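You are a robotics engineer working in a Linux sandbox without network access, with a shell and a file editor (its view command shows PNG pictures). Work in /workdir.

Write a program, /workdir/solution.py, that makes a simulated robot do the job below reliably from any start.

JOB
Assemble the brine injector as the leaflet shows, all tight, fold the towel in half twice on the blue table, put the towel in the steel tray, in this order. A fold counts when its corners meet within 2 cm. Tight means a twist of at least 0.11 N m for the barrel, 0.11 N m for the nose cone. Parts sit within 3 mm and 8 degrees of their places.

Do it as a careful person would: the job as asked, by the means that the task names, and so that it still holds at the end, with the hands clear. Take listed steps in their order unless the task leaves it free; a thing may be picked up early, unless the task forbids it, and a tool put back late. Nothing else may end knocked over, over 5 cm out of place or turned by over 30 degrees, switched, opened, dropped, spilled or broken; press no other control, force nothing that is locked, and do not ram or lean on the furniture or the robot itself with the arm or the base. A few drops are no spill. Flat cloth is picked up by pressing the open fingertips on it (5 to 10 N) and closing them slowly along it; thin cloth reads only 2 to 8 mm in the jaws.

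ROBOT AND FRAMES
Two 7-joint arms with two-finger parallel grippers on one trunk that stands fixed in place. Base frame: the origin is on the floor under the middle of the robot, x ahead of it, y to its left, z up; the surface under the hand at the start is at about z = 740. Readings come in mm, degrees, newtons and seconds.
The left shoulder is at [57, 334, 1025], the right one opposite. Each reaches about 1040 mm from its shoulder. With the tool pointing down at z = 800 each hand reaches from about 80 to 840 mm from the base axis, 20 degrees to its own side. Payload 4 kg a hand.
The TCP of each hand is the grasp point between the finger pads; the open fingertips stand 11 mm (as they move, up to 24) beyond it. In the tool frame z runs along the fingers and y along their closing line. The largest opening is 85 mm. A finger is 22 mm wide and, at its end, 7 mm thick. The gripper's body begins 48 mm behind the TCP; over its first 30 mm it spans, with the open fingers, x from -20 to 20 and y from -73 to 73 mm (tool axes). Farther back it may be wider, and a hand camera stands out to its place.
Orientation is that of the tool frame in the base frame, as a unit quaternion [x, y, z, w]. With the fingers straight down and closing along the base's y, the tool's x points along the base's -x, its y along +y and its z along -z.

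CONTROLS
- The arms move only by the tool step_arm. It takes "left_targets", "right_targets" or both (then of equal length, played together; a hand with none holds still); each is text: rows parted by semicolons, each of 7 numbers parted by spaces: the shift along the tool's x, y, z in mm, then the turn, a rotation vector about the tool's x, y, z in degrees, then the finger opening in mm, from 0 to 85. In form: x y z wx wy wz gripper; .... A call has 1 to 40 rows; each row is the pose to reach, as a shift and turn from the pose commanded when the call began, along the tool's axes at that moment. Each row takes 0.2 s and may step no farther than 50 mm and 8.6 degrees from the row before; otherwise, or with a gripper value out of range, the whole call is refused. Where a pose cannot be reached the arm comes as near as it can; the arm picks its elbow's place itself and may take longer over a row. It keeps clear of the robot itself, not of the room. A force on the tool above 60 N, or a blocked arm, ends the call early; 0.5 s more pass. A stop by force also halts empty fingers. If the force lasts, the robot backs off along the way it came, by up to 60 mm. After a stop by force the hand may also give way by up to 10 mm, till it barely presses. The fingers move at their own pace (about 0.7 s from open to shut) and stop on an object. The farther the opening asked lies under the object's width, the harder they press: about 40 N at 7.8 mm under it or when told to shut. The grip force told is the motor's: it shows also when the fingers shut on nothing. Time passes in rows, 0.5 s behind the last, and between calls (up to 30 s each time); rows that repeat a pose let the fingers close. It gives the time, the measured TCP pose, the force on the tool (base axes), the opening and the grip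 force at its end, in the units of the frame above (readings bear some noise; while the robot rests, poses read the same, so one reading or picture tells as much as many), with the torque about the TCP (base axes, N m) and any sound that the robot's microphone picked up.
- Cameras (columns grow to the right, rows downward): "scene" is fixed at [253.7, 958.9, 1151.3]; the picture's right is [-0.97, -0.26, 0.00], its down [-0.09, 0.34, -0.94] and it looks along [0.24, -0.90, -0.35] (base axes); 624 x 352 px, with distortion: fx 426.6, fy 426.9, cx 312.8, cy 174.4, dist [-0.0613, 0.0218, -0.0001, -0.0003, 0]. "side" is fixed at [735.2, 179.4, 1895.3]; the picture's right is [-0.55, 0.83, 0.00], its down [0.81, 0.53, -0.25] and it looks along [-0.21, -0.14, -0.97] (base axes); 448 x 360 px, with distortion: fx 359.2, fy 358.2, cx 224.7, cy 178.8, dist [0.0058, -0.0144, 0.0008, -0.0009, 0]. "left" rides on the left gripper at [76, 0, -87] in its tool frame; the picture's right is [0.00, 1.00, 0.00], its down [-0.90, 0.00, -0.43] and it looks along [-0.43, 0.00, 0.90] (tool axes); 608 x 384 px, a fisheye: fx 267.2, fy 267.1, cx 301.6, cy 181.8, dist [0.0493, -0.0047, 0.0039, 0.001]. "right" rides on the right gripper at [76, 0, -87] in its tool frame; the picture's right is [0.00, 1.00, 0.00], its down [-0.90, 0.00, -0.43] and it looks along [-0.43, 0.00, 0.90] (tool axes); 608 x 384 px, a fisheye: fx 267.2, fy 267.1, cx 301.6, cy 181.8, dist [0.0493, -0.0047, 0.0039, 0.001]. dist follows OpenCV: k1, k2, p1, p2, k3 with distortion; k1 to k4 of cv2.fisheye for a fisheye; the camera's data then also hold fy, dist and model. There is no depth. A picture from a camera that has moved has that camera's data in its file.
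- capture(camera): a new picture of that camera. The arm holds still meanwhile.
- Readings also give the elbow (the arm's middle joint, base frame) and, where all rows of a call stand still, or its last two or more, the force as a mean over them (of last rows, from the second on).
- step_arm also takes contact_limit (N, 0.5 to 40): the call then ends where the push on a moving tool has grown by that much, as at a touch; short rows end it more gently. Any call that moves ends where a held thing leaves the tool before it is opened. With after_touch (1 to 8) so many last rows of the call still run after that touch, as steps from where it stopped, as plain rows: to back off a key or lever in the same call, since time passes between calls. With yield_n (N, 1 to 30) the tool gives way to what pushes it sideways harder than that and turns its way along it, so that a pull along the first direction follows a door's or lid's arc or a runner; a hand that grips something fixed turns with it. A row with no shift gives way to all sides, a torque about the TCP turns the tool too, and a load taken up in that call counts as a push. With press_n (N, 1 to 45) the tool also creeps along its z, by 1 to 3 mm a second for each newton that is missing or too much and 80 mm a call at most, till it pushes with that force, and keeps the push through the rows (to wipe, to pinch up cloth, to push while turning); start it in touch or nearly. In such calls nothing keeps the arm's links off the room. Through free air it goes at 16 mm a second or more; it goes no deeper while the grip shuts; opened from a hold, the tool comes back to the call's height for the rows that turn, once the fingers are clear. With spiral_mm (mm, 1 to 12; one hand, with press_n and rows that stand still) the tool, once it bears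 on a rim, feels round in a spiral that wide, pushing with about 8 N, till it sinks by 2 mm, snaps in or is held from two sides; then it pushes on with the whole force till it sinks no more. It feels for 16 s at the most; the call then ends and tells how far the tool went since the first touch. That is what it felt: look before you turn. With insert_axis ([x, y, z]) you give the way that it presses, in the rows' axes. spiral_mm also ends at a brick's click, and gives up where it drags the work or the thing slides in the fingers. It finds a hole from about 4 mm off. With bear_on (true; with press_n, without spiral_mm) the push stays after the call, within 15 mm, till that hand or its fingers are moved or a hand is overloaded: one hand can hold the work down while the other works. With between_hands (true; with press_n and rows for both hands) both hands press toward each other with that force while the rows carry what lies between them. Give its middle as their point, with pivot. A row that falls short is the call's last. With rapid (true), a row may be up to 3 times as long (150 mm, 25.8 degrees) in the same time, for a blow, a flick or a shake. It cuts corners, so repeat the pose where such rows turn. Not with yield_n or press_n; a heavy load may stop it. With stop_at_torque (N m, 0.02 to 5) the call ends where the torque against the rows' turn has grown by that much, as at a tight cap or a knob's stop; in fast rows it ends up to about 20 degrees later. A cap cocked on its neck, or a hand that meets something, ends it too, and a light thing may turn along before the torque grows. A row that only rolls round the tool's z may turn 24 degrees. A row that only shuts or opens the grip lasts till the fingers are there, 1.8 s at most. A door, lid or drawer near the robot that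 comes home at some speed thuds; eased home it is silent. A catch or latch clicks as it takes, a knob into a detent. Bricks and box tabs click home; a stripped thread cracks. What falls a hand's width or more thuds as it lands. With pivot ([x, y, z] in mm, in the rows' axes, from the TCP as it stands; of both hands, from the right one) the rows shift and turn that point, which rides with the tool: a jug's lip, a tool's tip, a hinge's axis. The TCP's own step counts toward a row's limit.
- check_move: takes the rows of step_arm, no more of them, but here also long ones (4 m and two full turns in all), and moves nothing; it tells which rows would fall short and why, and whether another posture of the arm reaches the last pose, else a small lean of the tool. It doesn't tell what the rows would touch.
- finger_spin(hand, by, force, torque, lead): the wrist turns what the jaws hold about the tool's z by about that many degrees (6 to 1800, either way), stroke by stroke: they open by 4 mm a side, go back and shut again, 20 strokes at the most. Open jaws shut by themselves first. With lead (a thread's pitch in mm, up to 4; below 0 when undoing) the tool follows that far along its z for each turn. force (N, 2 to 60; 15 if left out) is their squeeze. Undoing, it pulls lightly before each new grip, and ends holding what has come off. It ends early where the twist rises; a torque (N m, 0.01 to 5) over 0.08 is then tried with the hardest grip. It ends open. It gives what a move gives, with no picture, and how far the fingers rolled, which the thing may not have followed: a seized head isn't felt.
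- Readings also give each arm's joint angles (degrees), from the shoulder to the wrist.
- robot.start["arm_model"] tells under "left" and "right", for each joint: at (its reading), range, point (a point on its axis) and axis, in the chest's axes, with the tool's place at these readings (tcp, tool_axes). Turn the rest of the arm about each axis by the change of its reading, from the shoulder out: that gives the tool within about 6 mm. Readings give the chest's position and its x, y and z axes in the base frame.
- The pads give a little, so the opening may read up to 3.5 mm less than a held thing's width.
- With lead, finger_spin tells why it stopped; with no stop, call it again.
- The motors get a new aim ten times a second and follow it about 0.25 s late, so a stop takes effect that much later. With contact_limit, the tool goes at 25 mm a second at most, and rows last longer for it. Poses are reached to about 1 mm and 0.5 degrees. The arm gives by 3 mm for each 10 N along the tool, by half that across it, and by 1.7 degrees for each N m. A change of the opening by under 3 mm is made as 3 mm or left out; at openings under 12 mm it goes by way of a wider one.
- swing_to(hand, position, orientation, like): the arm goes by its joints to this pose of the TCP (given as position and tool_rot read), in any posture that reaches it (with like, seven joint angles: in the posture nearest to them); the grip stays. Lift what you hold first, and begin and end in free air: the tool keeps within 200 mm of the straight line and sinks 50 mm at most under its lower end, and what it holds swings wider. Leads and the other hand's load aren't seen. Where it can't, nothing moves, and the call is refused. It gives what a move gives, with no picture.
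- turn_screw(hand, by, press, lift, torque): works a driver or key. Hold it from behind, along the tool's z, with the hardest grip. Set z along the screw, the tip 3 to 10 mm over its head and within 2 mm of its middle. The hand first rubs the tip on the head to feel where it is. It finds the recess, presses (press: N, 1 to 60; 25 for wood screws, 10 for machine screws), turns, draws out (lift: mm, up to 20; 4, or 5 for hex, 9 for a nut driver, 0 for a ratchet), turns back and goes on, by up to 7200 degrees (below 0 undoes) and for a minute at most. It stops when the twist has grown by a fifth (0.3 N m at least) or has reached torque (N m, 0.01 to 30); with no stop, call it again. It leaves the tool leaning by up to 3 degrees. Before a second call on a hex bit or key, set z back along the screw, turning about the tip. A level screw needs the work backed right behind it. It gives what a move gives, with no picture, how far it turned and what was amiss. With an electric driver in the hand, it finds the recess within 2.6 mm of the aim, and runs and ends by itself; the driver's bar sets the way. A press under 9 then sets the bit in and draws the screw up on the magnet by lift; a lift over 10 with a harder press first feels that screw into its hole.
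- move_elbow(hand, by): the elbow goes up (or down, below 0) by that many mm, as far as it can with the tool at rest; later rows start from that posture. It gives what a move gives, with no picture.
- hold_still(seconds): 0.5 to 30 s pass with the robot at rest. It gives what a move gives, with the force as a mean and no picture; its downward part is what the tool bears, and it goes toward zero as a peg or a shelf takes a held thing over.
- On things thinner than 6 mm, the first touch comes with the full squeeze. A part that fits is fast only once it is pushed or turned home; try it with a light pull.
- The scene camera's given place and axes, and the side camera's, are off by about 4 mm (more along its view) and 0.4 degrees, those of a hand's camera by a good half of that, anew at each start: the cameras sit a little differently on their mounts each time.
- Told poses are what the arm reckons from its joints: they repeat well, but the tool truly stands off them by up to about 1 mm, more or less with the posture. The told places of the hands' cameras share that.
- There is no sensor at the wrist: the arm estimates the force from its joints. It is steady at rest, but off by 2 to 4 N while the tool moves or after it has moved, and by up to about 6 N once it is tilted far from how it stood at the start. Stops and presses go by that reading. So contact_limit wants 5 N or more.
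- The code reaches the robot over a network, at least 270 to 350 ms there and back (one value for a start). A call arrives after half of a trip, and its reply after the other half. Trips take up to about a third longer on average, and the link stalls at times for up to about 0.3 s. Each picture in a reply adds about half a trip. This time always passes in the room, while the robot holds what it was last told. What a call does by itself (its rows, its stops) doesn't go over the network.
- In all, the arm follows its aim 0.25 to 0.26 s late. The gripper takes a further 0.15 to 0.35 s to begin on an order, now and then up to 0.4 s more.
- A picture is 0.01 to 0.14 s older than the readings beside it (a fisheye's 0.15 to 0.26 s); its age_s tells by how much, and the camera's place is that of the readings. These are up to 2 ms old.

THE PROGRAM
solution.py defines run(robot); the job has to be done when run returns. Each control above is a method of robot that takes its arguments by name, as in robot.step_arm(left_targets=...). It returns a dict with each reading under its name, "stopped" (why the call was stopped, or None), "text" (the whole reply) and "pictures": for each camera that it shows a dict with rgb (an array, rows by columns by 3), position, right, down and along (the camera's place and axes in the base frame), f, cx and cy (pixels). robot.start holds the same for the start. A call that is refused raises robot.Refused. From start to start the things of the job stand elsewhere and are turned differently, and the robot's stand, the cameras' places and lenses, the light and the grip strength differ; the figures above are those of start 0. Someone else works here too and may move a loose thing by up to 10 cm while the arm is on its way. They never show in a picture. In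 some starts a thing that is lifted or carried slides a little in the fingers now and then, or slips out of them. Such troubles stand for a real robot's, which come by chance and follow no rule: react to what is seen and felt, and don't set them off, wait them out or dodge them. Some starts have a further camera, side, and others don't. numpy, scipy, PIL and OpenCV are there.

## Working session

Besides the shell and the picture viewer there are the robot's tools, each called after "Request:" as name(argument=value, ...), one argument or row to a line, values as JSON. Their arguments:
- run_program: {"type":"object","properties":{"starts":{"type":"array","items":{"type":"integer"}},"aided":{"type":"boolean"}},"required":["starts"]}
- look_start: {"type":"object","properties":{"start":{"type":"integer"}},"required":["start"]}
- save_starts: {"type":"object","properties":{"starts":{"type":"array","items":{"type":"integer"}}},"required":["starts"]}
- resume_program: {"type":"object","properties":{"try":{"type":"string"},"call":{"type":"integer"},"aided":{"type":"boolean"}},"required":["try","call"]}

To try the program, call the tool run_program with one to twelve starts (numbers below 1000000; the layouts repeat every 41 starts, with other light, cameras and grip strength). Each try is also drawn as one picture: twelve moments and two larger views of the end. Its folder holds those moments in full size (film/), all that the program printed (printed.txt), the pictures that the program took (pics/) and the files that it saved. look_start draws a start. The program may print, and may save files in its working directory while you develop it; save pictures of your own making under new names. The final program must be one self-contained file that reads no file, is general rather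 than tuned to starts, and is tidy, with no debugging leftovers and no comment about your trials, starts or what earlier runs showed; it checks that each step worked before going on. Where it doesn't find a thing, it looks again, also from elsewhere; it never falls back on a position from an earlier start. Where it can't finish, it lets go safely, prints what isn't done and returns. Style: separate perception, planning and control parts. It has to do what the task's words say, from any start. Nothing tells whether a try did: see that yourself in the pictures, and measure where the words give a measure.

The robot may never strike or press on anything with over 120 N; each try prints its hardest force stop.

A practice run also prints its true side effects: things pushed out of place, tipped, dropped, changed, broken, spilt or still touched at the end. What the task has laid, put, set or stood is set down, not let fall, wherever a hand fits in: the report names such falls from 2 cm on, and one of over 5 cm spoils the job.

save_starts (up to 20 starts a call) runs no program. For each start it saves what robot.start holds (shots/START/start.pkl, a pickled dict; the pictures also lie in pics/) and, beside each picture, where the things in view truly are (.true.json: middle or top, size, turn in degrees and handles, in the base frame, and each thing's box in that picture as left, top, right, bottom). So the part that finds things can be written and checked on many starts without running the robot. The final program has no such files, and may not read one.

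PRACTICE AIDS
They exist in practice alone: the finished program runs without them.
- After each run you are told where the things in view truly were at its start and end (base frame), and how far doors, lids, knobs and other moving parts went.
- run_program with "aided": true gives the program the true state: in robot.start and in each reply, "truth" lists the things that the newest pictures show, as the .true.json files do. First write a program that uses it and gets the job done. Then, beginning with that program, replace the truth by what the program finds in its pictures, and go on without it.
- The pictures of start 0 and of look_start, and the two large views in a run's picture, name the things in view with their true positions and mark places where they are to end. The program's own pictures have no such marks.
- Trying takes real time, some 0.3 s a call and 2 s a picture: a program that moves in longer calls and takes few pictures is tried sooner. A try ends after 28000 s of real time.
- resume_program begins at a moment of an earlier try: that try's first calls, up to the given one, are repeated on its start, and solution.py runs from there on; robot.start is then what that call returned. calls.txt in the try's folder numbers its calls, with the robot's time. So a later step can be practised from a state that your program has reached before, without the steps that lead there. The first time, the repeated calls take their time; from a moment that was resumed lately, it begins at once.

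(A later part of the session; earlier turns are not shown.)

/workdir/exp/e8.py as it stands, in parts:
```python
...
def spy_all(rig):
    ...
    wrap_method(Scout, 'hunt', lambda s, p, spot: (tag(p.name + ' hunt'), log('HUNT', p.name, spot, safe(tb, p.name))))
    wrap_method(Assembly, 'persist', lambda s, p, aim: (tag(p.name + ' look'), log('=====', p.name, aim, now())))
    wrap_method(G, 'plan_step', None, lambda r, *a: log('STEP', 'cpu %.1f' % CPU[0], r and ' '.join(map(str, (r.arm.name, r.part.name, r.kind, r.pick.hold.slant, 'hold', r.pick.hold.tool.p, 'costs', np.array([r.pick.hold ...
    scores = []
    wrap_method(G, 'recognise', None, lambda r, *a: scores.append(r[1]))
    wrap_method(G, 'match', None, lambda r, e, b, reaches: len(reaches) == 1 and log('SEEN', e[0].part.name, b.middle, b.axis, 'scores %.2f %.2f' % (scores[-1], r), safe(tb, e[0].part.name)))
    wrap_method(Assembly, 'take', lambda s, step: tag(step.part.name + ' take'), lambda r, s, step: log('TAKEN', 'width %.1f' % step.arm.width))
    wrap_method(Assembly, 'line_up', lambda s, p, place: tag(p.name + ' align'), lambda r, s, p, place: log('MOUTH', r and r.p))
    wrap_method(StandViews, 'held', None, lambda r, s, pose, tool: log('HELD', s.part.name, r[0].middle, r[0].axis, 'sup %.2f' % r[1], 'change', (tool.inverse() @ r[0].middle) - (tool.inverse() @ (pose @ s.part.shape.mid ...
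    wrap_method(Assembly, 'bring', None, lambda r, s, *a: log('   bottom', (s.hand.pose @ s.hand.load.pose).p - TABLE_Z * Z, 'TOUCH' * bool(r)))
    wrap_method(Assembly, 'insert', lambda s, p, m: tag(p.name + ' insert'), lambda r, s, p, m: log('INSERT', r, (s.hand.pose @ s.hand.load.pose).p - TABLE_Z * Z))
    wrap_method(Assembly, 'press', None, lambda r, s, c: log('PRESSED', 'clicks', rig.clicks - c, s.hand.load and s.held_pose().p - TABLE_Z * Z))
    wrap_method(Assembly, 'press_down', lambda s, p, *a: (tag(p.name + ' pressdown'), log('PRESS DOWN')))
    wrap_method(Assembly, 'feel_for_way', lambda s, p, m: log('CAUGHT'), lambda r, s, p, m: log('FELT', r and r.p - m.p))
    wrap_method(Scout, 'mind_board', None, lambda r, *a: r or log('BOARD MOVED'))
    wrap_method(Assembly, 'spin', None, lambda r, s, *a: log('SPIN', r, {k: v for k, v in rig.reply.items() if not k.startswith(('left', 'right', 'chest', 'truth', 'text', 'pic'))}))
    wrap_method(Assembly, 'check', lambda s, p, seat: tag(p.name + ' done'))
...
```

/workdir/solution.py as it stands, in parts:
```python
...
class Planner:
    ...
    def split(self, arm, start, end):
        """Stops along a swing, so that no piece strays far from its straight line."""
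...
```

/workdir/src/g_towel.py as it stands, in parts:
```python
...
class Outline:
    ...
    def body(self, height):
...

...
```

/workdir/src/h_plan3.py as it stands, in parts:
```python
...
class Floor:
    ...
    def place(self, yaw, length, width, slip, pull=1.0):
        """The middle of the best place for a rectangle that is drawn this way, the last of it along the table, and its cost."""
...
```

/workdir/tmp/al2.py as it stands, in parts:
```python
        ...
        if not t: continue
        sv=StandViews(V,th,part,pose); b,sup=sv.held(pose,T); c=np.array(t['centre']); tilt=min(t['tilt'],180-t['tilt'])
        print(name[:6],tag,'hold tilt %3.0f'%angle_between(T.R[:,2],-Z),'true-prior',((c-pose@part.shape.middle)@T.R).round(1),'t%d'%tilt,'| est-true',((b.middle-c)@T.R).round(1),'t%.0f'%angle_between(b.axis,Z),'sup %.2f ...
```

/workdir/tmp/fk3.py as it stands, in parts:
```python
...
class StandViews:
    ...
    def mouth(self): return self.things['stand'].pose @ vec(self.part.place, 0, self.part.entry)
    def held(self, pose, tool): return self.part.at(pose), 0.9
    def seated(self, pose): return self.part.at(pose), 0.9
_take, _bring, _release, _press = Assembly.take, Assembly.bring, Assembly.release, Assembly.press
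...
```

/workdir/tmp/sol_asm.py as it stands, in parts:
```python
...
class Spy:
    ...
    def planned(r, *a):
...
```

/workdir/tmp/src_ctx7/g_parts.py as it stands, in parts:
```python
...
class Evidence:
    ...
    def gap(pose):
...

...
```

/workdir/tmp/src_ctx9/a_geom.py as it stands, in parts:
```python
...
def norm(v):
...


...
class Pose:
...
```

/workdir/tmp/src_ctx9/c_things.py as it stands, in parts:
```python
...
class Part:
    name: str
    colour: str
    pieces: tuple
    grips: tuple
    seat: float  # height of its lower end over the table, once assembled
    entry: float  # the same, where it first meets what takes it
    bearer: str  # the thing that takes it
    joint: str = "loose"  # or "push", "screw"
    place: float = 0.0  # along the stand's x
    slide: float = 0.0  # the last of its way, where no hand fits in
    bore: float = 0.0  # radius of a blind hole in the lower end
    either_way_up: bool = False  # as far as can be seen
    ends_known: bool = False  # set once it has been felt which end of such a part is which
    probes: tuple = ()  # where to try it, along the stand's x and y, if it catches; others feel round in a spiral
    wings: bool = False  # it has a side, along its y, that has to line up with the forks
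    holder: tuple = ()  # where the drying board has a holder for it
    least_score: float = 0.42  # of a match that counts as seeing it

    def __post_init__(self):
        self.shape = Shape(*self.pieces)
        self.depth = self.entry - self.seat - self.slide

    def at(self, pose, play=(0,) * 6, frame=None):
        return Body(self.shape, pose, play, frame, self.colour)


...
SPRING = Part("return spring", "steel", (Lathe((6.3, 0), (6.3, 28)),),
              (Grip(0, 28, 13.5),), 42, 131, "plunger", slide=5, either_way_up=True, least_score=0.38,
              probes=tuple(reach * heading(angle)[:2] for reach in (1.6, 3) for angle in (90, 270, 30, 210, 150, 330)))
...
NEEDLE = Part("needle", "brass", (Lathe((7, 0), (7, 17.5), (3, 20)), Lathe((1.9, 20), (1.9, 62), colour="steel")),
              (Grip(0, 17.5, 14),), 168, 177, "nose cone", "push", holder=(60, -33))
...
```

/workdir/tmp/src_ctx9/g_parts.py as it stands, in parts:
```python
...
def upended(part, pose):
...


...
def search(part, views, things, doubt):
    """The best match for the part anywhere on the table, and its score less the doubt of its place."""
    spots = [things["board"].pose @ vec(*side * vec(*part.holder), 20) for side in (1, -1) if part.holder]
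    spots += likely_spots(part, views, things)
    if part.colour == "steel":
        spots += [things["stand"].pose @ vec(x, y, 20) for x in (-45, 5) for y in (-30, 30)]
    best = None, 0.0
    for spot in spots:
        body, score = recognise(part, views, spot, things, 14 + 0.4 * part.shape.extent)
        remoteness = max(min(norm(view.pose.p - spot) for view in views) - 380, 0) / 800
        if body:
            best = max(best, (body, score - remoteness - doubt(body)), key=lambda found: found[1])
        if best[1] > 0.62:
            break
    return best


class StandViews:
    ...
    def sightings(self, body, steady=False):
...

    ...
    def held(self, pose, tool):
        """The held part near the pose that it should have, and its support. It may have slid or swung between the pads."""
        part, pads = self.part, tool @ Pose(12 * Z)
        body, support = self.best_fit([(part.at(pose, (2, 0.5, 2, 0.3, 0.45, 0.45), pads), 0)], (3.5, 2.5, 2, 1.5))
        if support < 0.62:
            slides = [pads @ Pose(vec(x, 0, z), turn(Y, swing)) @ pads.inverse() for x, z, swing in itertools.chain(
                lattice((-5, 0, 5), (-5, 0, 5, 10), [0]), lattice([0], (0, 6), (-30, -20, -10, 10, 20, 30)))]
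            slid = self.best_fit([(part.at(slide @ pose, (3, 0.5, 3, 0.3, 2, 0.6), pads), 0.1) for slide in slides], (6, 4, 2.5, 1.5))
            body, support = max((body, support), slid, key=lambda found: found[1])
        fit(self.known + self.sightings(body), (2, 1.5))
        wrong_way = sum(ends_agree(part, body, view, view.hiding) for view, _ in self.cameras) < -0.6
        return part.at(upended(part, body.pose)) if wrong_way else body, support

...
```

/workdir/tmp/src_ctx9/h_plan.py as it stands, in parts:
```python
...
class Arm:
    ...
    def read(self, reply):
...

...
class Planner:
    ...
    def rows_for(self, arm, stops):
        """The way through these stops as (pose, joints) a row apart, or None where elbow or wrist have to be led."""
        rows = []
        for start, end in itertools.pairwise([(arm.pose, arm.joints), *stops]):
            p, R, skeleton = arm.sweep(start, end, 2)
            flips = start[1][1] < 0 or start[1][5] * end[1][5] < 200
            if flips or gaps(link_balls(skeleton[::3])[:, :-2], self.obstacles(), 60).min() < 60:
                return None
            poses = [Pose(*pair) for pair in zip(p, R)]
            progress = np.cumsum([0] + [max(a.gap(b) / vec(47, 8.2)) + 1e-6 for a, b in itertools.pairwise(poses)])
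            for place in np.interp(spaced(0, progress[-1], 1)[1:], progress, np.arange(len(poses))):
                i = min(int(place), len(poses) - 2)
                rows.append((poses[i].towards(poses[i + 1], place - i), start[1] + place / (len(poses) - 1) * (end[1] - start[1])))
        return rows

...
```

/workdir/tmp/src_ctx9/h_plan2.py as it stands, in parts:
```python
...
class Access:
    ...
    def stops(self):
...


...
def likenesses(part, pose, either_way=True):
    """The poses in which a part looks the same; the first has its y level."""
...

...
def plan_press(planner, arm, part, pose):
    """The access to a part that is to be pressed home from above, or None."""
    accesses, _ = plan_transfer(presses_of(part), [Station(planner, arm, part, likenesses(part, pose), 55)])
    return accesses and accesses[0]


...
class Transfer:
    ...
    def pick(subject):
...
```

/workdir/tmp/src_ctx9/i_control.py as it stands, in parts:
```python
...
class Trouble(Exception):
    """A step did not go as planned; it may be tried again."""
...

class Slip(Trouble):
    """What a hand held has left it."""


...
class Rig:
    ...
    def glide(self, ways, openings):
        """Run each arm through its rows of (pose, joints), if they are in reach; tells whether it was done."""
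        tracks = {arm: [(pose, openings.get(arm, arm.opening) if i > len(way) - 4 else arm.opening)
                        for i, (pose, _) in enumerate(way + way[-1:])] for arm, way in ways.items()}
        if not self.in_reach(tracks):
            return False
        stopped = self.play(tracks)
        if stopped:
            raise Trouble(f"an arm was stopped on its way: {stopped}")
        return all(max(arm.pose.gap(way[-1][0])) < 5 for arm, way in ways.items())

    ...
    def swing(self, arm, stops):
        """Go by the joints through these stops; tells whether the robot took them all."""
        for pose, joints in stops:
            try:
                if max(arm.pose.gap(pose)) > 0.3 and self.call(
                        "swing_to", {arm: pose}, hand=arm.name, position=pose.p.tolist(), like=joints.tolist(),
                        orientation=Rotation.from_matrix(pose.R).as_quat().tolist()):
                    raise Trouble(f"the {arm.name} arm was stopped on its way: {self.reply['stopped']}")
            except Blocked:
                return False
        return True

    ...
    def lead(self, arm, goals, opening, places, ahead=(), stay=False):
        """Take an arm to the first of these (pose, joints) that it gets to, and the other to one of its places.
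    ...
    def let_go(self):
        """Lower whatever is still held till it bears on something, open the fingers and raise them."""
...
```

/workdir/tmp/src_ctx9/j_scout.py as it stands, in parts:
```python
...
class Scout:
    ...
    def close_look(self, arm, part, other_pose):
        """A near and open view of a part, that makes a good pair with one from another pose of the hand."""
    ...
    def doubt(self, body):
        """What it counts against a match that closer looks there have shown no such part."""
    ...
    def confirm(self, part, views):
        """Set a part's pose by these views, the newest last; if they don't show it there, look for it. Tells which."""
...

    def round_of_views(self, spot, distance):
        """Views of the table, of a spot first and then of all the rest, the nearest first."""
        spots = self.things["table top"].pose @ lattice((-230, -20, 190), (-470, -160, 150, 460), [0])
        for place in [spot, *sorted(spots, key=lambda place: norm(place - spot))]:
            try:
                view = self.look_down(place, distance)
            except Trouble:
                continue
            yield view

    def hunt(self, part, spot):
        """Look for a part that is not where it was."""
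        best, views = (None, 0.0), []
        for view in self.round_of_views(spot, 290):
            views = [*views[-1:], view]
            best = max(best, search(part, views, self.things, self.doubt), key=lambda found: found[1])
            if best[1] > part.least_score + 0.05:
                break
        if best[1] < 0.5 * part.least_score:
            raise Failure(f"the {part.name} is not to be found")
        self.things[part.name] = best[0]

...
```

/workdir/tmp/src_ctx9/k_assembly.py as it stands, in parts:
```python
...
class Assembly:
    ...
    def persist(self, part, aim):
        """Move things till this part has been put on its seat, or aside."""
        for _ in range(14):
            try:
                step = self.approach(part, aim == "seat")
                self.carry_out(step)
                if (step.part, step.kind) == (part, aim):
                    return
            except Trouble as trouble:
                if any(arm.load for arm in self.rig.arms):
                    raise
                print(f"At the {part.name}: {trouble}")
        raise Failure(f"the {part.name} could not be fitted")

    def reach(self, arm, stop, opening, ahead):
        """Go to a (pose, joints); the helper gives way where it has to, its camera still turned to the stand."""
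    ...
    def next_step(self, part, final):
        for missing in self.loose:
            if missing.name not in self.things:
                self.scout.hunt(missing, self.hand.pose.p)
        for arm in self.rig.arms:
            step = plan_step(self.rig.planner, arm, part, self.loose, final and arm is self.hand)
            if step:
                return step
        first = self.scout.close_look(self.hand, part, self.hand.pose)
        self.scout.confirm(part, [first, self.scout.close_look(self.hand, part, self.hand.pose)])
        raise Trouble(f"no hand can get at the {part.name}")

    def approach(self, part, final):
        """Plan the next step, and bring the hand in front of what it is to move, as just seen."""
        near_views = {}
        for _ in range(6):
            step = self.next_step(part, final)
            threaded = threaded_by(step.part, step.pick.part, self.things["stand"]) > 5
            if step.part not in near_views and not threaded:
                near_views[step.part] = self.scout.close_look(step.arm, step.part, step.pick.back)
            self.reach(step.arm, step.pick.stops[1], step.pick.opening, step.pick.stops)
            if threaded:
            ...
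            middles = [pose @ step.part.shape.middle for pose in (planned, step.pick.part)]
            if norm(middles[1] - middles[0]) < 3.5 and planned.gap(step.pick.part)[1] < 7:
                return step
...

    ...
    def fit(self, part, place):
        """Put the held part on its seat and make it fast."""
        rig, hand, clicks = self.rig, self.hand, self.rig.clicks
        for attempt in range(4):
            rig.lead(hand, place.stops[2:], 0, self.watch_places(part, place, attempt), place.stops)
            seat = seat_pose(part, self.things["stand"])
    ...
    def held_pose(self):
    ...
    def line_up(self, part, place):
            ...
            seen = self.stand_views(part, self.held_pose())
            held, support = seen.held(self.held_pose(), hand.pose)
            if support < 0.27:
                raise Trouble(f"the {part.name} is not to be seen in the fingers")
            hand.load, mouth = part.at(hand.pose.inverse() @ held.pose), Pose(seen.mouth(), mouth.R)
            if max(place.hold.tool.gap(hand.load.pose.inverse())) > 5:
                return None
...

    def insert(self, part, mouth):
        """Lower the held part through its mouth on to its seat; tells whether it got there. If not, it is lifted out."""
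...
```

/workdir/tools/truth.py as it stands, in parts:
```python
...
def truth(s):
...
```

```bash
cd /workdir && cp -r src tmp/src_ctx10 && python - <<'EOF'
import re
def sub(f, a, b, n=1):
    s = open(f).read(); assert s.count(a) >= 1, (f, a); open(f, 'w').write(s.replace(a, b, n))
f='src/c_things.py'
sub(f, '''    least_score: float = 0.42  # of a match that counts as seeing it
''', '''    least_score: float = 0.42  # of a match that counts as seeing it
    sheer: bool = False  # one sees through it, so that a single view says little
''')
sub(f, 'either_way_up=True, least_score=0.38,', 'either_way_up=True, least_score=0.3, sheer=True,')
f='src/g_parts.py'
sub(f, '''        """The held part near the pose that it should have, and its support. It may have slid or swung between the pads."""
        part, pads = self.part, tool @ Pose(12 * Z)
''', '''        """The held part near the pose that it should have. It may have slid or swung between the pads."""
        part, pads = self.part, tool @ Pose(12 * Z)
        if part.sheer:
            return part.at(pose)
''')
sub(f, '''        fit(self.known + self.sightings(body), (2, 1.5))
''', '''        if support < 0.27:
            return part.at(pose)
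        fit(self.known + self.sightings(body), (2, 1.5))
''')
sub(f, "return part.at(upended(part, body.pose)) if wrong_way else body, support", "return part.at(upended(part, body.pose)) if wrong_way else body")
f='src/k_assembly.py'
sub(f, '''            held, support = seen.held(self.held_pose(), hand.pose)
            if support < 0.27:
                raise Trouble(f"the {part.name} is not to be seen in the fingers")
''', '''            held = seen.held(self.held_pose(), hand.pose)
''')
sub(f, '''                print(f"At the {part.name}: {trouble}")
''', '''                print(f"At the {part.name}: {trouble}")
                if isinstance(trouble, Bump):
                    self.rig.let_go()
''')
sub(f, '''        first = self.scout.close_look(self.hand, part, self.hand.pose)
        self.scout.confirm(part, [first, self.scout.close_look(self.hand, part, self.hand.pose)])
        raise Trouble(f"no hand can get at the {part.name}")
''', '''        self.scout.reconsider(part, self.hand)
        raise Trouble(f"no hand can get at the {part.name}")
''')
sub(f, '''        near_views = {}
        for _ in range(6):
''', '''        near_views = {}
        for attempt in range(6):
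''')
sub(f, "if norm(middles[1] - middles[0]) < 3.5 and planned.gap(step.pick.part)[1] < 7:", "if norm(middles[1] - middles[0]) < 3.5 + attempt / 2 and planned.gap(step.pick.part)[1] < 7 + 3 * attempt:")
sub(f, "for attempt in range(4):\n            rig.lead(hand, place.stops[2:]", "for attempt in range(4 - 2 * part.sheer):\n            rig.lead(hand, place.stops[2:]")
f='src/i_control.py'
sub(f, '''class Slip(Trouble):''', '''class Bump(Trouble):
    """An arm met something on its way."""


class Slip(Trouble):''')
sub(f, 'raise Trouble(f"an arm was stopped on its way', 'raise Bump(f"an arm was stopped on its way')
sub(f, 'raise Trouble(f"the {arm.name} arm was stopped on its way', 'raise Bump(f"the {arm.name} arm was stopped on its way')
f='src/h_plan.py'
sub(f, '''            flips = start[1][1] < 0 or start[1][5] * end[1][5] < 200
''', '''            flips = start[1][1] < 0 or start[1][5] * end[1][5] < 200 or skeleton[0, 1, 2] < arm.kinematics.shoulder[2]
''')
f='src/h_plan2.py'
sub(f, "likenesses(part, pose), 55)])", "likenesses(part, pose), 55 + 30 * (part is NEEDLE))])")
f='src/j_scout.py'
sub(f, '''        if body:
            score = min(''', '''        if body and not part.sheer:
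            score = min(''')
sub(f, '''    def round_of_views(self, spot, distance):''', '''    def reconsider(self, part, arm):
        """Look again at a part that can't be got at where it seems to be; the second time, look for it elsewhere."""
        known = self.things[part.name]
        with contextlib.suppress(Blocked):
            if self.doubt(known) < 0.2:
                first = self.close_look(arm, part, arm.pose)
                self.confirm(part, [first, self.close_look(arm, part, arm.pose)])
                return self.doubted.append(known)
        self.doubted += [self.things.pop(part.name)] * 2
        return self.hunt(part, self.things["board"].middle)

    def round_of_views(self, spot, distance):''')
sub(f, '''        best, views = (None, 0.0), []
        for view in self.round_of_views(spot, 290):
            views = [*views[-1:], view]
            best = max(best, search(part, views, self.things, self.doubt), key=lambda found: found[1])
''', '''        def doubt(body):
            return self.doubt(body) + np.clip((norm((body.middle - spot)[:2]) - 120) / 1500, 0, 0.15)

        best, views = (None, 0.0), []
        for view in self.round_of_views(spot, 290):
            views = [*views[-1:], view]
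            best = max(best, search(part, views, self.things, doubt), key=lambda found: found[1])
''')
EOF
grep -n "elbow\|skeleton" src/b_kin.py; sed -n 40,85p src/b_kin.py
```

```text
16:    """One arm: shoulder, elbow and wrist, with the elbow free to swivel."""
28:        shoulder, elbow, wrist = self.points[[1, 3, 5]]
31:        self.upper, self.fore, self.hand = norm(elbow - shoulder), norm(wrist - elbow), norm(self.tool.p - wrist)
32:        links = [Z, unit(elbow - shoulder), unit(wrist - elbow), self.tool.R[:, 2]]
41:        """Joint angles from the directions of the links and the way (1 or -1) that shoulder, elbow and wrist bend."""
52:        """Tool positions, tool orientations and the (shoulder, elbow, wrist) points for rows of joint angles."""
55:        skeleton = []
58:                skeleton.append(R @ self.points[i] + p)
62:        return R @ self.tool.p + p, R @ self.tool.R, np.stack(skeleton, 1)
75:        elbow = (lead * along)[:, None] + radius[:, None] * (
77:        upper, fore = units(elbow), units(reach[:, None] - elbow)
    def _angles(self, upper, fore, R, bends):
        """Joint angles from the directions of the links and the way (1 or -1) that shoulder, elbow and wrist bend."""
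        links = [Z, upper, fore, R[..., 2] + 0 * fore]
        hinges = [bend * units(np.cross(*pair)) for bend, pair in zip(bends, itertools.pairwise(links))]
        hand = links[3]
        angles = [signed_angles(Y, hinges[0], Z), signed_angles(Z, upper, hinges[0]),
                  signed_angles(hinges[0], hinges[1], upper), signed_angles(upper, fore, hinges[1]),
                  signed_angles(hinges[1], hinges[2], fore), signed_angles(fore, hand, hinges[2]),
                  signed_angles(hinges[2], R[..., 1], hand)]
        return wrap(np.stack(angles, -1) * self.senses + self.zero)

    def forward(self, joints):
        """Tool positions, tool orientations and the (shoulder, elbow, wrist) points for rows of joint angles."""
        joints = np.atleast_2d(joints)
        R, p = np.tile(np.eye(3), (len(joints), 1, 1)), np.zeros((len(joints), 3))
        skeleton = []
        for i in range(7):
            if i % 2:
                skeleton.append(R @ self.points[i] + p)
            step = turns(self.axes[i], joints[:, i] - self.at[i])
            p = p + np.einsum("nij,nj->ni", R, self.points[i] - step @ self.points[i])
            R = R @ step
        return R @ self.tool.p + p, R @ self.tool.R, np.stack(skeleton, 1)

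    def postures(self, poses):
        """For each pose, the joint angles of all swivels and both wrist flips, and what each costs (inf: no such)."""
        R = np.array([pose.R for pose in poses])[:, None]
        reach = np.array([pose.p for pose in poses]) - self.hand * R[:, 0, :, 2] - self.shoulder
        span = np.linalg.norm(reach, axis=-1, keepdims=True)
        along = reach / span
        aside = units(np.cross(Z, along))
        above = np.cross(along, aside)
        lead = (self.upper ** 2 - self.fore ** 2 + span ** 2) / (2 * span)
        radius = np.sqrt(np.maximum(self.upper ** 2 - lead ** 2, 1.0))
        swivel = np.radians(self.SWIVELS)[None, :, None]
        elbow = (lead * along)[:, None] + radius[:, None] * (
            np.cos(swivel) * above[:, None] + np.sin(swivel) * self.outward * aside[:, None])
        upper, fore = units(elbow), units(reach[:, None] - elbow)
        joints = np.concatenate([self._angles(upper, fore, R, (1, 1, flip)) for flip in (1, -1)], 1)
        room = np.minimum(joints - self.limits[:, 0], self.limits[:, 1] - joints)
        cost = (np.maximum(1 - (room - 3) / vec(25, 20, 25, 25, 35, 14, 25), 0) ** 2).sum(-1) * 3
        cost += ((np.tile(self.SWIVELS, 2) - 15) / 45) ** 2
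        cost += 3 * np.maximum(1 - np.abs(joints[..., 5]) / 30, 0) ** 2 + 2.5 * (joints[..., 5] < 0)
        cost += 2 * np.maximum(1 - joints[..., 1] / 15, 0) ** 2
        cost[(room.min(-1) < 3) | (span > self.upper + self.fore - 4)] = np.inf
        return joints, cost
```

```bash
cd /workdir && python - <<'EOF'
def sub(f, a, b, n=1):
    s = open(f).read(); assert s.count(a) >= 1, (f, a); open(f, 'w').write(s.replace(a, b, n))
f='src/j_scout.py'
s=open(f).read(); i=s.index('    def reconsider'); j=s.index('    def round_of_views')
open(f,'w').write(s[:i]+'''    def reconsider(self, part, arm):
        """Look again at a part that can't be got at where it seems to be; in the end, look for it elsewhere."""
        self.doubted.append(self.things[part.name])
        with contextlib.suppress(Blocked):
            if self.doubt(self.doubted[-1]) < 0.3:
                first = self.close_look(arm, part, arm.pose)
                self.confirm(part, [first, self.close_look(arm, part, arm.pose)])
                return
        del self.things[part.name]
        self.hunt(part, self.things["board"].middle)

'''+s[j:])
s=open('exp/e8.py').read().split('\n')
for i,l in enumerate(s):
    if "StandViews, 'held'" in l: s[i]=l.replace('r[0]','r').replace("'sup %.2f' % r[1], ",'')
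open('exp/e8.py','w').write('\n'.join(s))
sub('tmp/fk3.py', "return self.part.at(pose), 0.9\n    def seated", "return self.part.at(pose)\n    def seated")
sub('tmp/al2.py', "b,sup=sv.held(pose,T)", "b,sup=sv.held(pose,T),0")
EOF
grep -n "'held'" exp/e8.py | cut -c1-500
tools/build.sh exp/e8.py exp/which.py tmp/fk3.py && cp solution.py tmp/sol_fake.py && time SOL=/workdir/tmp/sol_fake.py tools/par.sh tools/fake.py 28 0 14 20 2>&1 | cut -c1-400
```

```text
39:    wrap_method(StandViews, 'held', None, lambda r, s, pose, tool: log('HELD', s.part.name, r.middle, r.axis, 'change', (tool.inverse() @ r.middle) - (tool.inverse() @ (pose @ s.part.shape.middle)), rotvec(tool.R.T @ r.pose.R @ pose.R.T @ tool.R), 'off', s.mouth() - r.pose.p, 'known', [round(getattr(k, 'support', -1), 2) for k in s.known], 'cpu %.1f' % CPU[0], safe(tb, s.part.name)))
3131 solution.py
FAIL Failure: the towel could not be folded and stowed
0 sim 1209 cpu 50.8 swings 0 ['Failure: the towel could not be folded and stowed', 'PRINT FAIL Failure: the towel could not be folded and stowed']
FAIL Failure: the towel could not be folded and stowed
14 sim 1338 cpu 72.7 swings 6 ['Failure: the towel could not be folded and stowed', 'PRINT FAIL Failure: the towel could not be folded and stowed']
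At the winged cap: no hand can get at the winged cap
At the winged cap: no hand can get at the winged cap
At the winged cap: no hand can get at the winged cap
At the winged cap: no hand can get at the winged cap
At the winged cap: no hand can get at the winged cap
At the winged cap: no hand can get at the winged cap
At the winged cap: no hand can get at the winged cap
At the winged cap: no hand can get at the winged cap
At the winged cap: no hand can get at the winged cap
At the winged cap: no hand can get at the winged cap
At the winged cap: no hand can get at the winged cap
At the winged cap: no hand can get at the winged cap
At the winged cap: no hand can get at the winged cap
At the winged cap: no hand can get at the winged cap
FAIL Failure: the winged cap could not be fitted
FAIL Failure: the towel could not be folded and stowed
28 sim 1003 cpu 163.4 swings 15 ['PRINT At the winged cap: no hand can get at the winged cap', 'PRINT At the winged cap: no hand can get at the winged cap', 'PRINT At the winged cap: no hand can get at the winged cap', 'PRINT At the winged cap: no hand can get at the winged cap', 'PRINT At the winged cap: no hand can get at the winged cap', 'PRINT At the winged cap: no hand can get at the winged c
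FAIL Failure: the towel could not be folded and stowed
20 sim 1266 cpu 66.6 swings 0 ['Failure: the towel could not be folded and stowed', 'PRINT FAIL Failure: the towel could not be folded and stowed']
real	3m11.760s
user	5m46.369s
sys	0m4.145s
```

```bash
cd /workdir && grep -E "^(LOOK|PLAN|PRINT|DRAW|TRAY)" tmp/fake/0/log.txt | cut -c1-260 | head -40; grep -E "^(=====|STEP|SURVEY)" tmp/fake/28/log.txt | cut -c1-260 | head -40
```

```text
LOOK t=567 folds 0 area 0.22 rect 127 99 0.42 weaves [(6, [3, 3], [[0.5, 0.1], [0.4, 0.0]])] own [[557, -99, 5], [647, -180, 10], [607, -212, 22], [453, -79, 3]] open 0.3 top 70.0 gaps [52, 105, 121, 124, 204, 218] 
PLAN 1.8s optcost 41.0 fold [] span 0 drop 405 lean 0 front 46 way 60 [('right', 1.0, [470.0, -242.0, 764.0], 0)]
DRAW 2 True [2.5]
DRAW 3 True [2.5]
DRAW 5 True [2.5]
LOOK t=598 folds 0 area 0.96 rect 350 290 0.95 weaves [(55, [8, 7], [[0.8, 1.0], [0.7, 0.9]])] own [[557, -99, 5], [647, -180, 10], [607, -212, 22], [453, -79, 3]] open 0.3 top 70.0 gaps [52, 105, 121, 124, 204, 218] 
PLAN 0.3s optcost 0.8 fold [290. 175.] span 245 drop 154 lean 0 front 60 way 0 [('right', 0.4, [607.0, -184.0, 764.0], 0), ('left', 0.4, [394.0, -61.0, 764.0], 0)]
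DRAW 2 True [2.5, 2.5]
DRAW 3 True [2.5, 2.5]
DRAW 5 True [2.5, 2.5]
LOOK t=627 folds 1 area 0.51 rect 295 178 1.00 weaves [(25, [7, 4], [[0.6, 0.0], [0.9, 0.8]])] own [[557, -99, 5], [647, -180, 10], [607, -212, 22], [453, -79, 3]] open 0.3 top 70.0 gaps [52, 105, 121, 124, 204, 218] 
PLAN 0.3s optcost 0.0 fold [175. 145.] span 130 drop 105 lean 0 front -90 way -90 [('left', 1.2, [436.0, -87.0, 766.0], 14), ('right', 0.4, [572.0, -87.0, 764.0], 0)]
DRAW 2 False [2.5, 2.5]
LOOK t=653 folds 1 area 0.51 rect 295 178 1.00 weaves [(25, [7, 4], [[0.0, 0.6], [0.9, 0.8]])] own [[557, -99, 5], [647, -180, 10], [607, -212, 22], [453, -79, 3]] open 0.3 top 70.0 gaps [52, 105, 121, 124, 204, 218] 
PLAN 0.1s optcost 0.4 fold [175. 145.] span 130 drop 105 lean 0 front 90 way 90 [('right', 0.3, [572.0, -87.0, 764.0], 0), ('left', 1.8, [435.0, -87.0, 766.0], 14)]
DRAW 2 False [2.5, 2.5]
LOOK t=680 folds 1 area 0.51 rect 295 179 1.00 weaves [(24, [6, 4], [[0.6, 0.0], [0.8, 0.8]])] own [[557, -99, 5], [647, -180, 10], [607, -212, 22], [453, -79, 3]] open 0.3 top 70.0 gaps [52, 105, 121, 124, 204, 218] 
PLAN 0.1s optcost 1.9 fold [175. 145.] span 130 drop 105 lean 0 front -90 way -90 [('left', 1.5, [435.0, -87.0, 766.0], 14), ('right', 0.2, [572.0, -87.0, 764.0], 0)]
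DRAW 2 False [2.5, 2.5]
LOOK t=706 folds 1 area 0.51 rect 295 178 1.00 weaves [(25, [7, 4], [[0.6, 0.0], [0.9, 0.8]])] own [[557, -99, 5], [647, -180, 10], [607, -212, 22], [453, -79, 3]] open 0.3 top 70.0 gaps [52, 105, 121, 124, 204, 218] 
PLAN 0.6s optcost 2.9 fold [175. 145.] span 130 drop 105 lean 0 front -90 way -90 [('left', 1.5, [435.0, -87.0, 766.0], 14), ('right', 0.2, [572.0, -87.0, 764.0], 0)]
DRAW 2 False [2.5, 2.5]
LOOK t=732 folds 1 area 0.51 rect 295 179 1.00 weaves [(24, [6, 4], [[0.6, 0.0], [0.8, 0.8]])] own [[557, -99, 5], [647, -180, 10], [607, -212, 22], [453, -79, 3]] open 0.3 top 70.0 gaps [52, 105, 121, 124, 204, 218] 
PLAN 0.4s optcost 2.0 fold [175. 145.] span 130 drop 105 lean 0 front -90 way -90 [('left', 1.5, [435.0, -87.0, 766.0], 14), ('right', 0.2, [572.0, -87.0, 764.0], 0)]
DRAW 2 False [2.5, 2.5]
LOOK t=759 folds 1 area 0.51 rect 295 178 1.00 weaves [(25, [7, 4], [[0.0, 0.6], [0.9, 0.8]])] own [[557, -99, 5], [647, -180, 10], [607, -212, 22], [453, -79, 3]] open 0.3 top 70.0 gaps [52, 105, 121, 124, 204, 218] 
PLAN 0.3s optcost 2.4 fold [175. 145.] span 130 drop 105 lean 0 front -90 way -90 [('left', 1.5, [435.0, -87.0, 766.0], 14), ('right', 0.2, [572.0, -87.0, 764.0], 0)]
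DRAW 2 False [2.5, 2.5]
LOOK t=785 folds 1 area 0.51 rect 295 178 1.00 weaves [(24, [6, 4], [[0.6, 0.0], [0.8, 0.8]])] own [[557, -99, 5], [647, -180, 10], [607, -212, 22], [453, -79, 3]] open 0.3 top 70.0 gaps [52, 105, 121, 124, 204, 218] 
PLAN 0.1s optcost 1.6 fold [175. 145.] span 130 drop 105 lean 0 front 90 way 90 [('right', 0.2, [573.0, -87.0, 764.0], 0), ('left', 1.8, [436.0, -87.0, 766.0], 14)]
DRAW 2 False [2.5, 2.5]
LOOK t=812 folds 1 area 0.51 rect 295 178 1.00 weaves [(25, [7, 4], [[0.0, 0.6], [0.9, 0.8]])] own [[557, -99, 5], [647, -180, 10], [607, -212, 22], [453, -79, 3]] open 0.3 top 70.0 gaps [52, 105, 121, 124, 204, 218] 
PLAN 1.2s optcost 4.1 fold [175. 145.] span 130 drop 105 lean 0 front -90 way -90 [('left', 1.5, [435.0, -87.0, 766.0], 14), ('right', 0.2, [572.0, -87.0, 764.0], 0)]
DRAW 2 False [2.5, 2.5]
LOOK t=838 folds 1 area 0.52 rect 295 179 1.00 weaves [(24, [6, 4], [[0.6, 0.0], [0.8, 0.8]])] own [[557, -99, 5], [647, -180, 10], [607, -212, 22], [453, -79, 3]] open 0.3 top 70.0 gaps [52, 105, 121, 124, 204, 218] 
PLAN 0.1s optcost 0.7 fold [175. 145.] span 130 drop 105 lean 0 front -90 way -90 [('left', 1.5, [435.0, -87.0, 766.0], 14), ('right', 0.2, [572.0, -87.0, 764.0], 0)]
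DRAW 2 False [2.5, 2.5]
LOOK t=865 folds 1 area 0.51 rect 295 178 1.00 weaves [(25, [7, 4], [[0.0, 0.6], [0.9, 0.8]])] own [[557, -99, 5], [647, -180, 10], [607, -212, 22], [453, -79, 3]] open 0.3 top 70.0 gaps [52, 105, 121, 124, 204, 218] 
PLAN 0.1s optcost 0.6 fold [175. 145.] span 130 drop 105 lean 0 front -90 way -90 [('left', 1.5, [435.0, -87.0, 766.0], 14), ('right', 0.2, [572.0, -87.0, 764.0], 0)]
DRAW 2 False [2.5, 2.5]
SURVEY t=18 stand [665.  320.  781.2] [0. 0. 1.] -
SURVEY t=18 winged cap [890.  378.  747.5] [0. 0. 1.] truth [890.0, 378.0, 747.0] t0 y-100 z[740.0, 755.0]
SURVEY t=18 nose cone [434.  405.  761.3] [ 0.  -0.3  1. ] truth [434.0, 405.0, 761.0] t17 y-84 z[737.0, 785.0]
SURVEY t=18 piston [649.  217.  749.5] [0. 0. 1.] truth [649.0, 217.0, 749.0] t0 y123 z[740.0, 759.0]
SURVEY t=18 dose collar [566. 417. 757.] [0. 0. 1.] truth [566.0, 417.0, 757.0] t0 y-59 z[750.0, 764.0]
SURVEY t=18 needle guard [543. 264. 747.] [-0.2 -1.   0. ] truth [543.0, 264.0, 747.0] t90 y-100 z[740.0, 754.0]
SURVEY t=18 needle [650. 437. 781.] [0. 0. 1.] truth [650.0, 437.0, 781.0] t0 y-90 z[750.0, 812.0]
SURVEY t=18 plunger [715.  470.  809.5] [0. 0. 1.] truth [715.0, 470.0, 809.0] t0 y-90 z[750.0, 869.0]
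SURVEY t=18 wide nozzle [697.  557.  747.5] [ 0. -1.  0.] truth [697.0, 557.0, 747.0] t90 y-88 z[740.0, 755.0]
SURVEY t=18 barrel [435.  313.  756.5] [0.3 1.  0. ] truth [435.0, 313.0, 756.0] t90 y75 z[740.0, 773.0]
SURVEY t=18 return spring [622. 348. 766.] [0. 0. 1.] truth [622.0, 348.0, 766.0] t0 y128 z[752.0, 780.0]
===== return spring aside t=18
STEP cpu 2.5 left return spring aside (0, 0) hold [ 0.   0.  30.6] costs [0.  0.  0.8] open 26.5 26.5 pick z [ 0.  0. -1.] place z [ 0.  0. -1.]
===== plunger seat t=48
STEP cpu 2.6 left plunger seat (240, 0) hold [  0.    0.  115.6] costs [0. 0. 0.] open 21.0 21.0 pick z [ 0.  0. -1.] place z [ 0.  0. -1.]
===== dose collar seat t=93
STEP cpu 0.4 left dose collar seat (0, -12) hold [ 4.3  0.  27.5] costs [0.8 1.5 4.1] open 34.0 34.0 pick z [-0.   0.2 -1. ] place z [-0.  -0.2 -1. ]
===== return spring seat t=153
STEP cpu 0.6 left return spring seat (0, 12) hold [-4.1  0.  40.2] costs [0.6 0.  2.6] open 26.5 26.5 pick z [ 0.1  0.1 -1. ] place z [-0.  -0.2 -1. ]
===== winged cap seat t=207
STEP cpu 7.0 None
STEP cpu 3.5 None
STEP cpu 3.8 None
STEP cpu 3.6 None
STEP cpu 4.0 None
STEP cpu 3.7 None
STEP cpu 4.0 None
STEP cpu 3.7 None
STEP cpu 4.1 None
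STEP cpu 3.8 None
STEP cpu 4.1 None
STEP cpu 3.8 None
STEP cpu 4.1 None
STEP cpu 3.7 None
STEP cpu 4.0 None
STEP cpu 3.7 None
STEP cpu 4.0 None
STEP cpu 3.6 None
STEP cpu 3.8 None
STEP cpu 3.4 None
```

```bash
cd /workdir && ls shots/28 shots/28/pics; ls tmp/*.py | head -100 | tr '\n' ' '; grep -n "def true_scene" -A22 tools/common.py | cut -c1-220; python - <<'EOF'
import sys; sys.path.insert(0,'tools')
from truth import truth
for k,t in truth(28).items(): print(k,{a:b for a,b in t.items() if a not in('name','box','handles')})
EOF
```

```text
shots/28:
pics
start.pkl

shots/28/pics:
000_left.json
000_left.png
000_left.true.json
000_right.json
000_right.png
000_right.true.json
000_scene.json
000_scene.png
000_scene.true.json
000_side.json
000_side.png
000_side.true.json
tmp/al.py tmp/al2.py tmp/b1.py tmp/ba.py tmp/ba2.py tmp/cal.py tmp/cal2.py tmp/cal3.py tmp/co.py tmp/co2.py tmp/col.py tmp/el.py tmp/ends.py tmp/fk.py tmp/fk2.py tmp/fk3.py tmp/pol.py tmp/q1.py tmp/q10.py tmp/q11.py tmp/q12.py tmp/q2.py tmp/q3.py tmp/q4.py tmp/q5.py tmp/q6.py tmp/q7.py tmp/q8.py tmp/q9.py tmp/room.py tmp/sol_asm.py tmp/sol_fake.py tmp/sp.py tmp/t1.py tmp/t10.py tmp/t11.py tmp/t12.py tmp/t13.py tmp/t14.py tmp/t15.py tmp/t16.py tmp/t17.py tmp/t18.py tmp/t19.py tmp/t2.py tmp/t20.py tmp/t20s.py tmp/t21.py tmp/t22.py tmp/t2b.py tmp/t3.py tmp/t4.py tmp/t5.py tmp/t6.py tmp/t7.py tmp/t8.py tmp/t9.py tmp/tv.py tmp/tv2.py tmp/tv3.py tmp/v1.py 90:def true_scene(s):
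91-    T=truth(s); t=np.array(T['blue table']['top']); th={'table':TABLE}
92-    th['table top']=Body(TABLE_TOP,Pose(t)); th['stand']=Body(STAND,Pose(t+[-50,245,0]))
93-    if 'drying board' in T: b=T['drying board']; th['board']=Body(BOARD,on_table(*b['centre'][:2],b['yaw']+90))
94-    if 'tray' in T: b=T['tray']; th['tray']=Body(TRAY,on_table(*b['top'][:2],b['yaw']))
95-    if 'leaflet' in T:
96-        l=T['leaflet']; R=turn(Z,wrap(l['yaw']+90,180)); th['leaflet']=Body(LEAFLET,Pose(vec(*l['centre'][:2],740)-R@vec(96,0,0),R@LEAFLET_LEAN))
97-    for n in PART:
98-        if n in T: th[n]=true_body(T[n])
99-    return th
100-def show_outline(o,c,half=200,size=390,truth=None):
101-    s=size/(2*half); im=np.ascontiguousarray(gam(rectify(o.view,vec(c[0]+half,c[1]+half,742),-Y,-X,2*half,2*half,s),0.8)[:size,:size,::-1])
102-    q=lambda p:(int((c[1]+half-p[1])*s),int((c[0]+half-p[0])*s))
103-    for i in range(0,len(o.points),3): cv2.circle(im,q(o.points[i]),1,(255,0,0) if o.free[i] else (0,0,0),-1)
104-    for w,col in zip(o.weaves,((0,200,0),(255,0,255),(0,200,255))):
105-        for p in w.points: cv2.circle(im,q(p),3,col,-1)
106-    if o.weaves:
107-        w=o.weaves[0]; f=w.frame(vec(0,0)); cv2.line(im,q(f[0]),q(f[0]+2*f[1]),(0,0,0),2); cv2.circle(im,q(f[0]),5,(0,0,0),2)
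108-        label(im,'%dx%d c%d h%s'%(*w.last+1,len(w.cells),' '.join('%.1f'%h for h in w.hems.ravel())),size-6)
109-    for k in truth or []: cv2.drawMarker(im,q(k),(0,0,0),0,8); cv2.putText(im,'%d'%(k[2]-740),(q(k)[0]+4,q(k)[1]-3),0,0.4,(0,0,0))
110-    return im
111-def sheet(ims,cols,f='tmp/a.png'):
112-    ims=list(ims); ims+=[np.zeros_like(ims[0])]*(-len(ims)%cols); cv2.imwrite('/workdir/'+f,np.vstack([np.hstack(ims[i:i+cols]) for i in range(0,len(ims),cols)]))
plunger {'centre': [715.0, 470.0, 809.0], 'size': [56.0, 16.0, 119.0], 'yaw': -90.0, 'tilt': 0, 'foot_top_z': [750.0, 869.0]}
dose collar {'centre': [566.0, 417.0, 757.0], 'size': [21.0, 21.0, 14.0], 'yaw': -59.0, 'tilt': 0, 'foot_top_z': [750.0, 764.0]}
return spring {'centre': [622.0, 348.0, 766.0], 'size': [14.0, 14.0, 28.0], 'yaw': 128.0, 'tilt': 0, 'foot_top_z': [752.0, 780.0]}
winged cap {'centre': [890.0, 378.0, 747.0], 'size': [80.0, 36.0, 15.0], 'yaw': -100.0, 'tilt': 0, 'foot_top_z': [740.0, 755.0]}
piston {'centre': [649.0, 217.0, 749.0], 'size': [26.0, 26.0, 19.0], 'yaw': 123.0, 'tilt': 0, 'foot_top_z': [740.0, 759.0]}
barrel {'centre': [435.0, 313.0, 756.0], 'size': [33.0, 33.0, 80.0], 'yaw': 75.0, 'tilt': 90, 'foot_top_z': [740.0, 773.0]}
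nose cone {'centre': [434.0, 405.0, 761.0], 'size': [41.0, 41.0, 32.0], 'yaw': -84.0, 'tilt': 17, 'foot_top_z': [737.0, 785.0]}
needle {'centre': [650.0, 437.0, 781.0], 'size': [14.0, 14.0, 62.0], 'yaw': -90.0, 'tilt': 0, 'foot_top_z': [750.0, 812.0]}
needle guard {'centre': [543.0, 264.0, 747.0], 'size': [14.0, 14.0, 53.0], 'yaw': -100.0, 'tilt': 90, 'foot_top_z': [740.0, 754.0]}
wide nozzle {'centre': [697.0, 557.0, 747.0], 'size': [15.0, 15.0, 40.0], 'yaw': -88.0, 'tilt': 90, 'foot_top_z': [740.0, 755.0]}
towel {'centre': [601.0, -41.0, 760.0], 'corners': [[632.0, -130.0, 761.0], [682.0, 32.0, 741.0], [494.0, 43.0, 742.0], [511.0, -136.0, 762.0]], 'top_z': 801.0, 'own_corners': [[610.0, 25.0, 744.0], [701.0, -47.0, 749.0], [596.0, -97.0, 788.0], [494.0, 43.0, 742.0]], 'lies_open': 0.31}
blue table {'top': [730.0, 75.0, 740.0], 'size': [1230.0, 680.0], 'yaw': -90.0}
tray {'top': [582.0, -321.0, 744.0], 'size': [209.0, 249.0], 'yaw': -116.0}
drying board {'centre': [590.0, 470.0, 755.0], 'size': [120.0, 310.0, 30.0], 'yaw': -90.0, 'tilt': 0, 'foot_top_z': [740.0, 770.0]}
```

```bash
cd /workdir && rm -f tmp/a.png && python - <<'EOF'
import cv2,numpy as np
ims=[cv2.imread(f'shots/28/pics/000_{n}.png') for n in('scene','side','left','right')]
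ims=[cv2.resize(i,(624,384)) for i in ims]
cv2.imwrite('tmp/a.png',np.vstack([np.hstack(ims[:2]),np.hstack(ims[2:])]))
import sys; sys.path.insert(0,'tools')
from truth import truth
for s in range(41):
    T=truth(s); t=np.array(T['blue table']['top']) if 'blue table' in T else None
    far=[(k,v['centre'][:2]) for k,v in T.items() if 'centre' in v and k not in('towel','leaflet','drying board') and np.hypot(v['centre'][0]-57,v['centre'][1]-334)>770]
    print(s,t[:2] if t is not None else None,'leaflet',(np.array(T['leaflet']['centre'])-t)[:2] if 'leaflet' in T and t is not None else None,T.get('leaflet',{}).get('yaw'),far)
EOF
```

```text
0 [680. -75.] leaflet None None []
1 [630. -75.] leaflet None None []
2 [680. -75.] leaflet [105.  37.] -105.0 []
3 [630. -75.] leaflet None None [('steel tray', [511.0, -355.0])]
4 [630. -25.] leaflet [105.  75.] -101.0 []
5 [ 580. -125.] leaflet [145. 187.] -87.0 [('steel tray', [546.0, -422.0])]
6 [730. -25.] leaflet None None [('steel tray', [629.0, -312.0])]
7 [730.  25.] leaflet None None []
8 [680. -25.] leaflet None None []
9 [780. -75.] leaflet None None [('return spring', [837.0, 386.0]), ('piston', [887.0, 254.0]), ('steel tray', [627.0, -426.0])]
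10 [730. -75.] leaflet None None []
11 [ 680. -125.] leaflet [193. -15.] -86.0 [('steel tray', [559.0, -457.0])]
12 [530. -75.] leaflet [197. -11.] -84.0 []
13 [ 580. -125.] leaflet None None []
14 [630. -75.] leaflet [149.  35.] -111.0 []
15 [ 630. -125.] leaflet None None []
16 [630.  25.] leaflet [104.  57.] -94.0 []
17 [730.  25.] leaflet None None []
18 [680. -25.] leaflet None None []
19 [680.  25.] leaflet None None []
20 [ 680. -125.] leaflet None None []
21 None leaflet None None []
22 [730. -75.] leaflet [108. 106.] -91.0 [('steel tray', [676.0, -450.0])]
23 [680. -25.] leaflet [149.  85.] -96.0 [('steel tray', [610.0, -310.0])]
24 [630.  25.] leaflet None None [('steel tray', [521.0, -313.0])]
25 [630.  25.] leaflet None None []
26 [730.  25.] leaflet None None []
27 [680. -75.] leaflet [128.  58.] -92.0 [('steel tray', [564.0, -396.0])]
28 [730.  75.] leaflet None None [('winged cap', [890.0, 378.0])]
29 [780. -75.] leaflet None None []
30 [630. -25.] leaflet [137.   1.] -83.0 []
31 [680. -25.] leaflet [106.  27.] -102.0 [('steel tray', [546.0, -387.0])]
32 [730. -75.] leaflet None None [('barrel', [837.0, 422.0]), ('steel tray', [573.0, -376.0])]
33 [630. -75.] leaflet [174. 191.] -89.0 [('steel tray', [487.0, -371.0])]
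34 [580. -75.] leaflet None None [('steel tray', [538.0, -386.0])]
35 [680. -25.] leaflet None None [('barrel', [888.0, 461.0])]
36 [680.  75.] leaflet None None []
37 [630.  25.] leaflet None None []
38 [680. -75.] leaflet None None []
39 [630. -25.] leaflet [110.   5.] -102.0 []
40 [730. -75.] leaflet None None []
```

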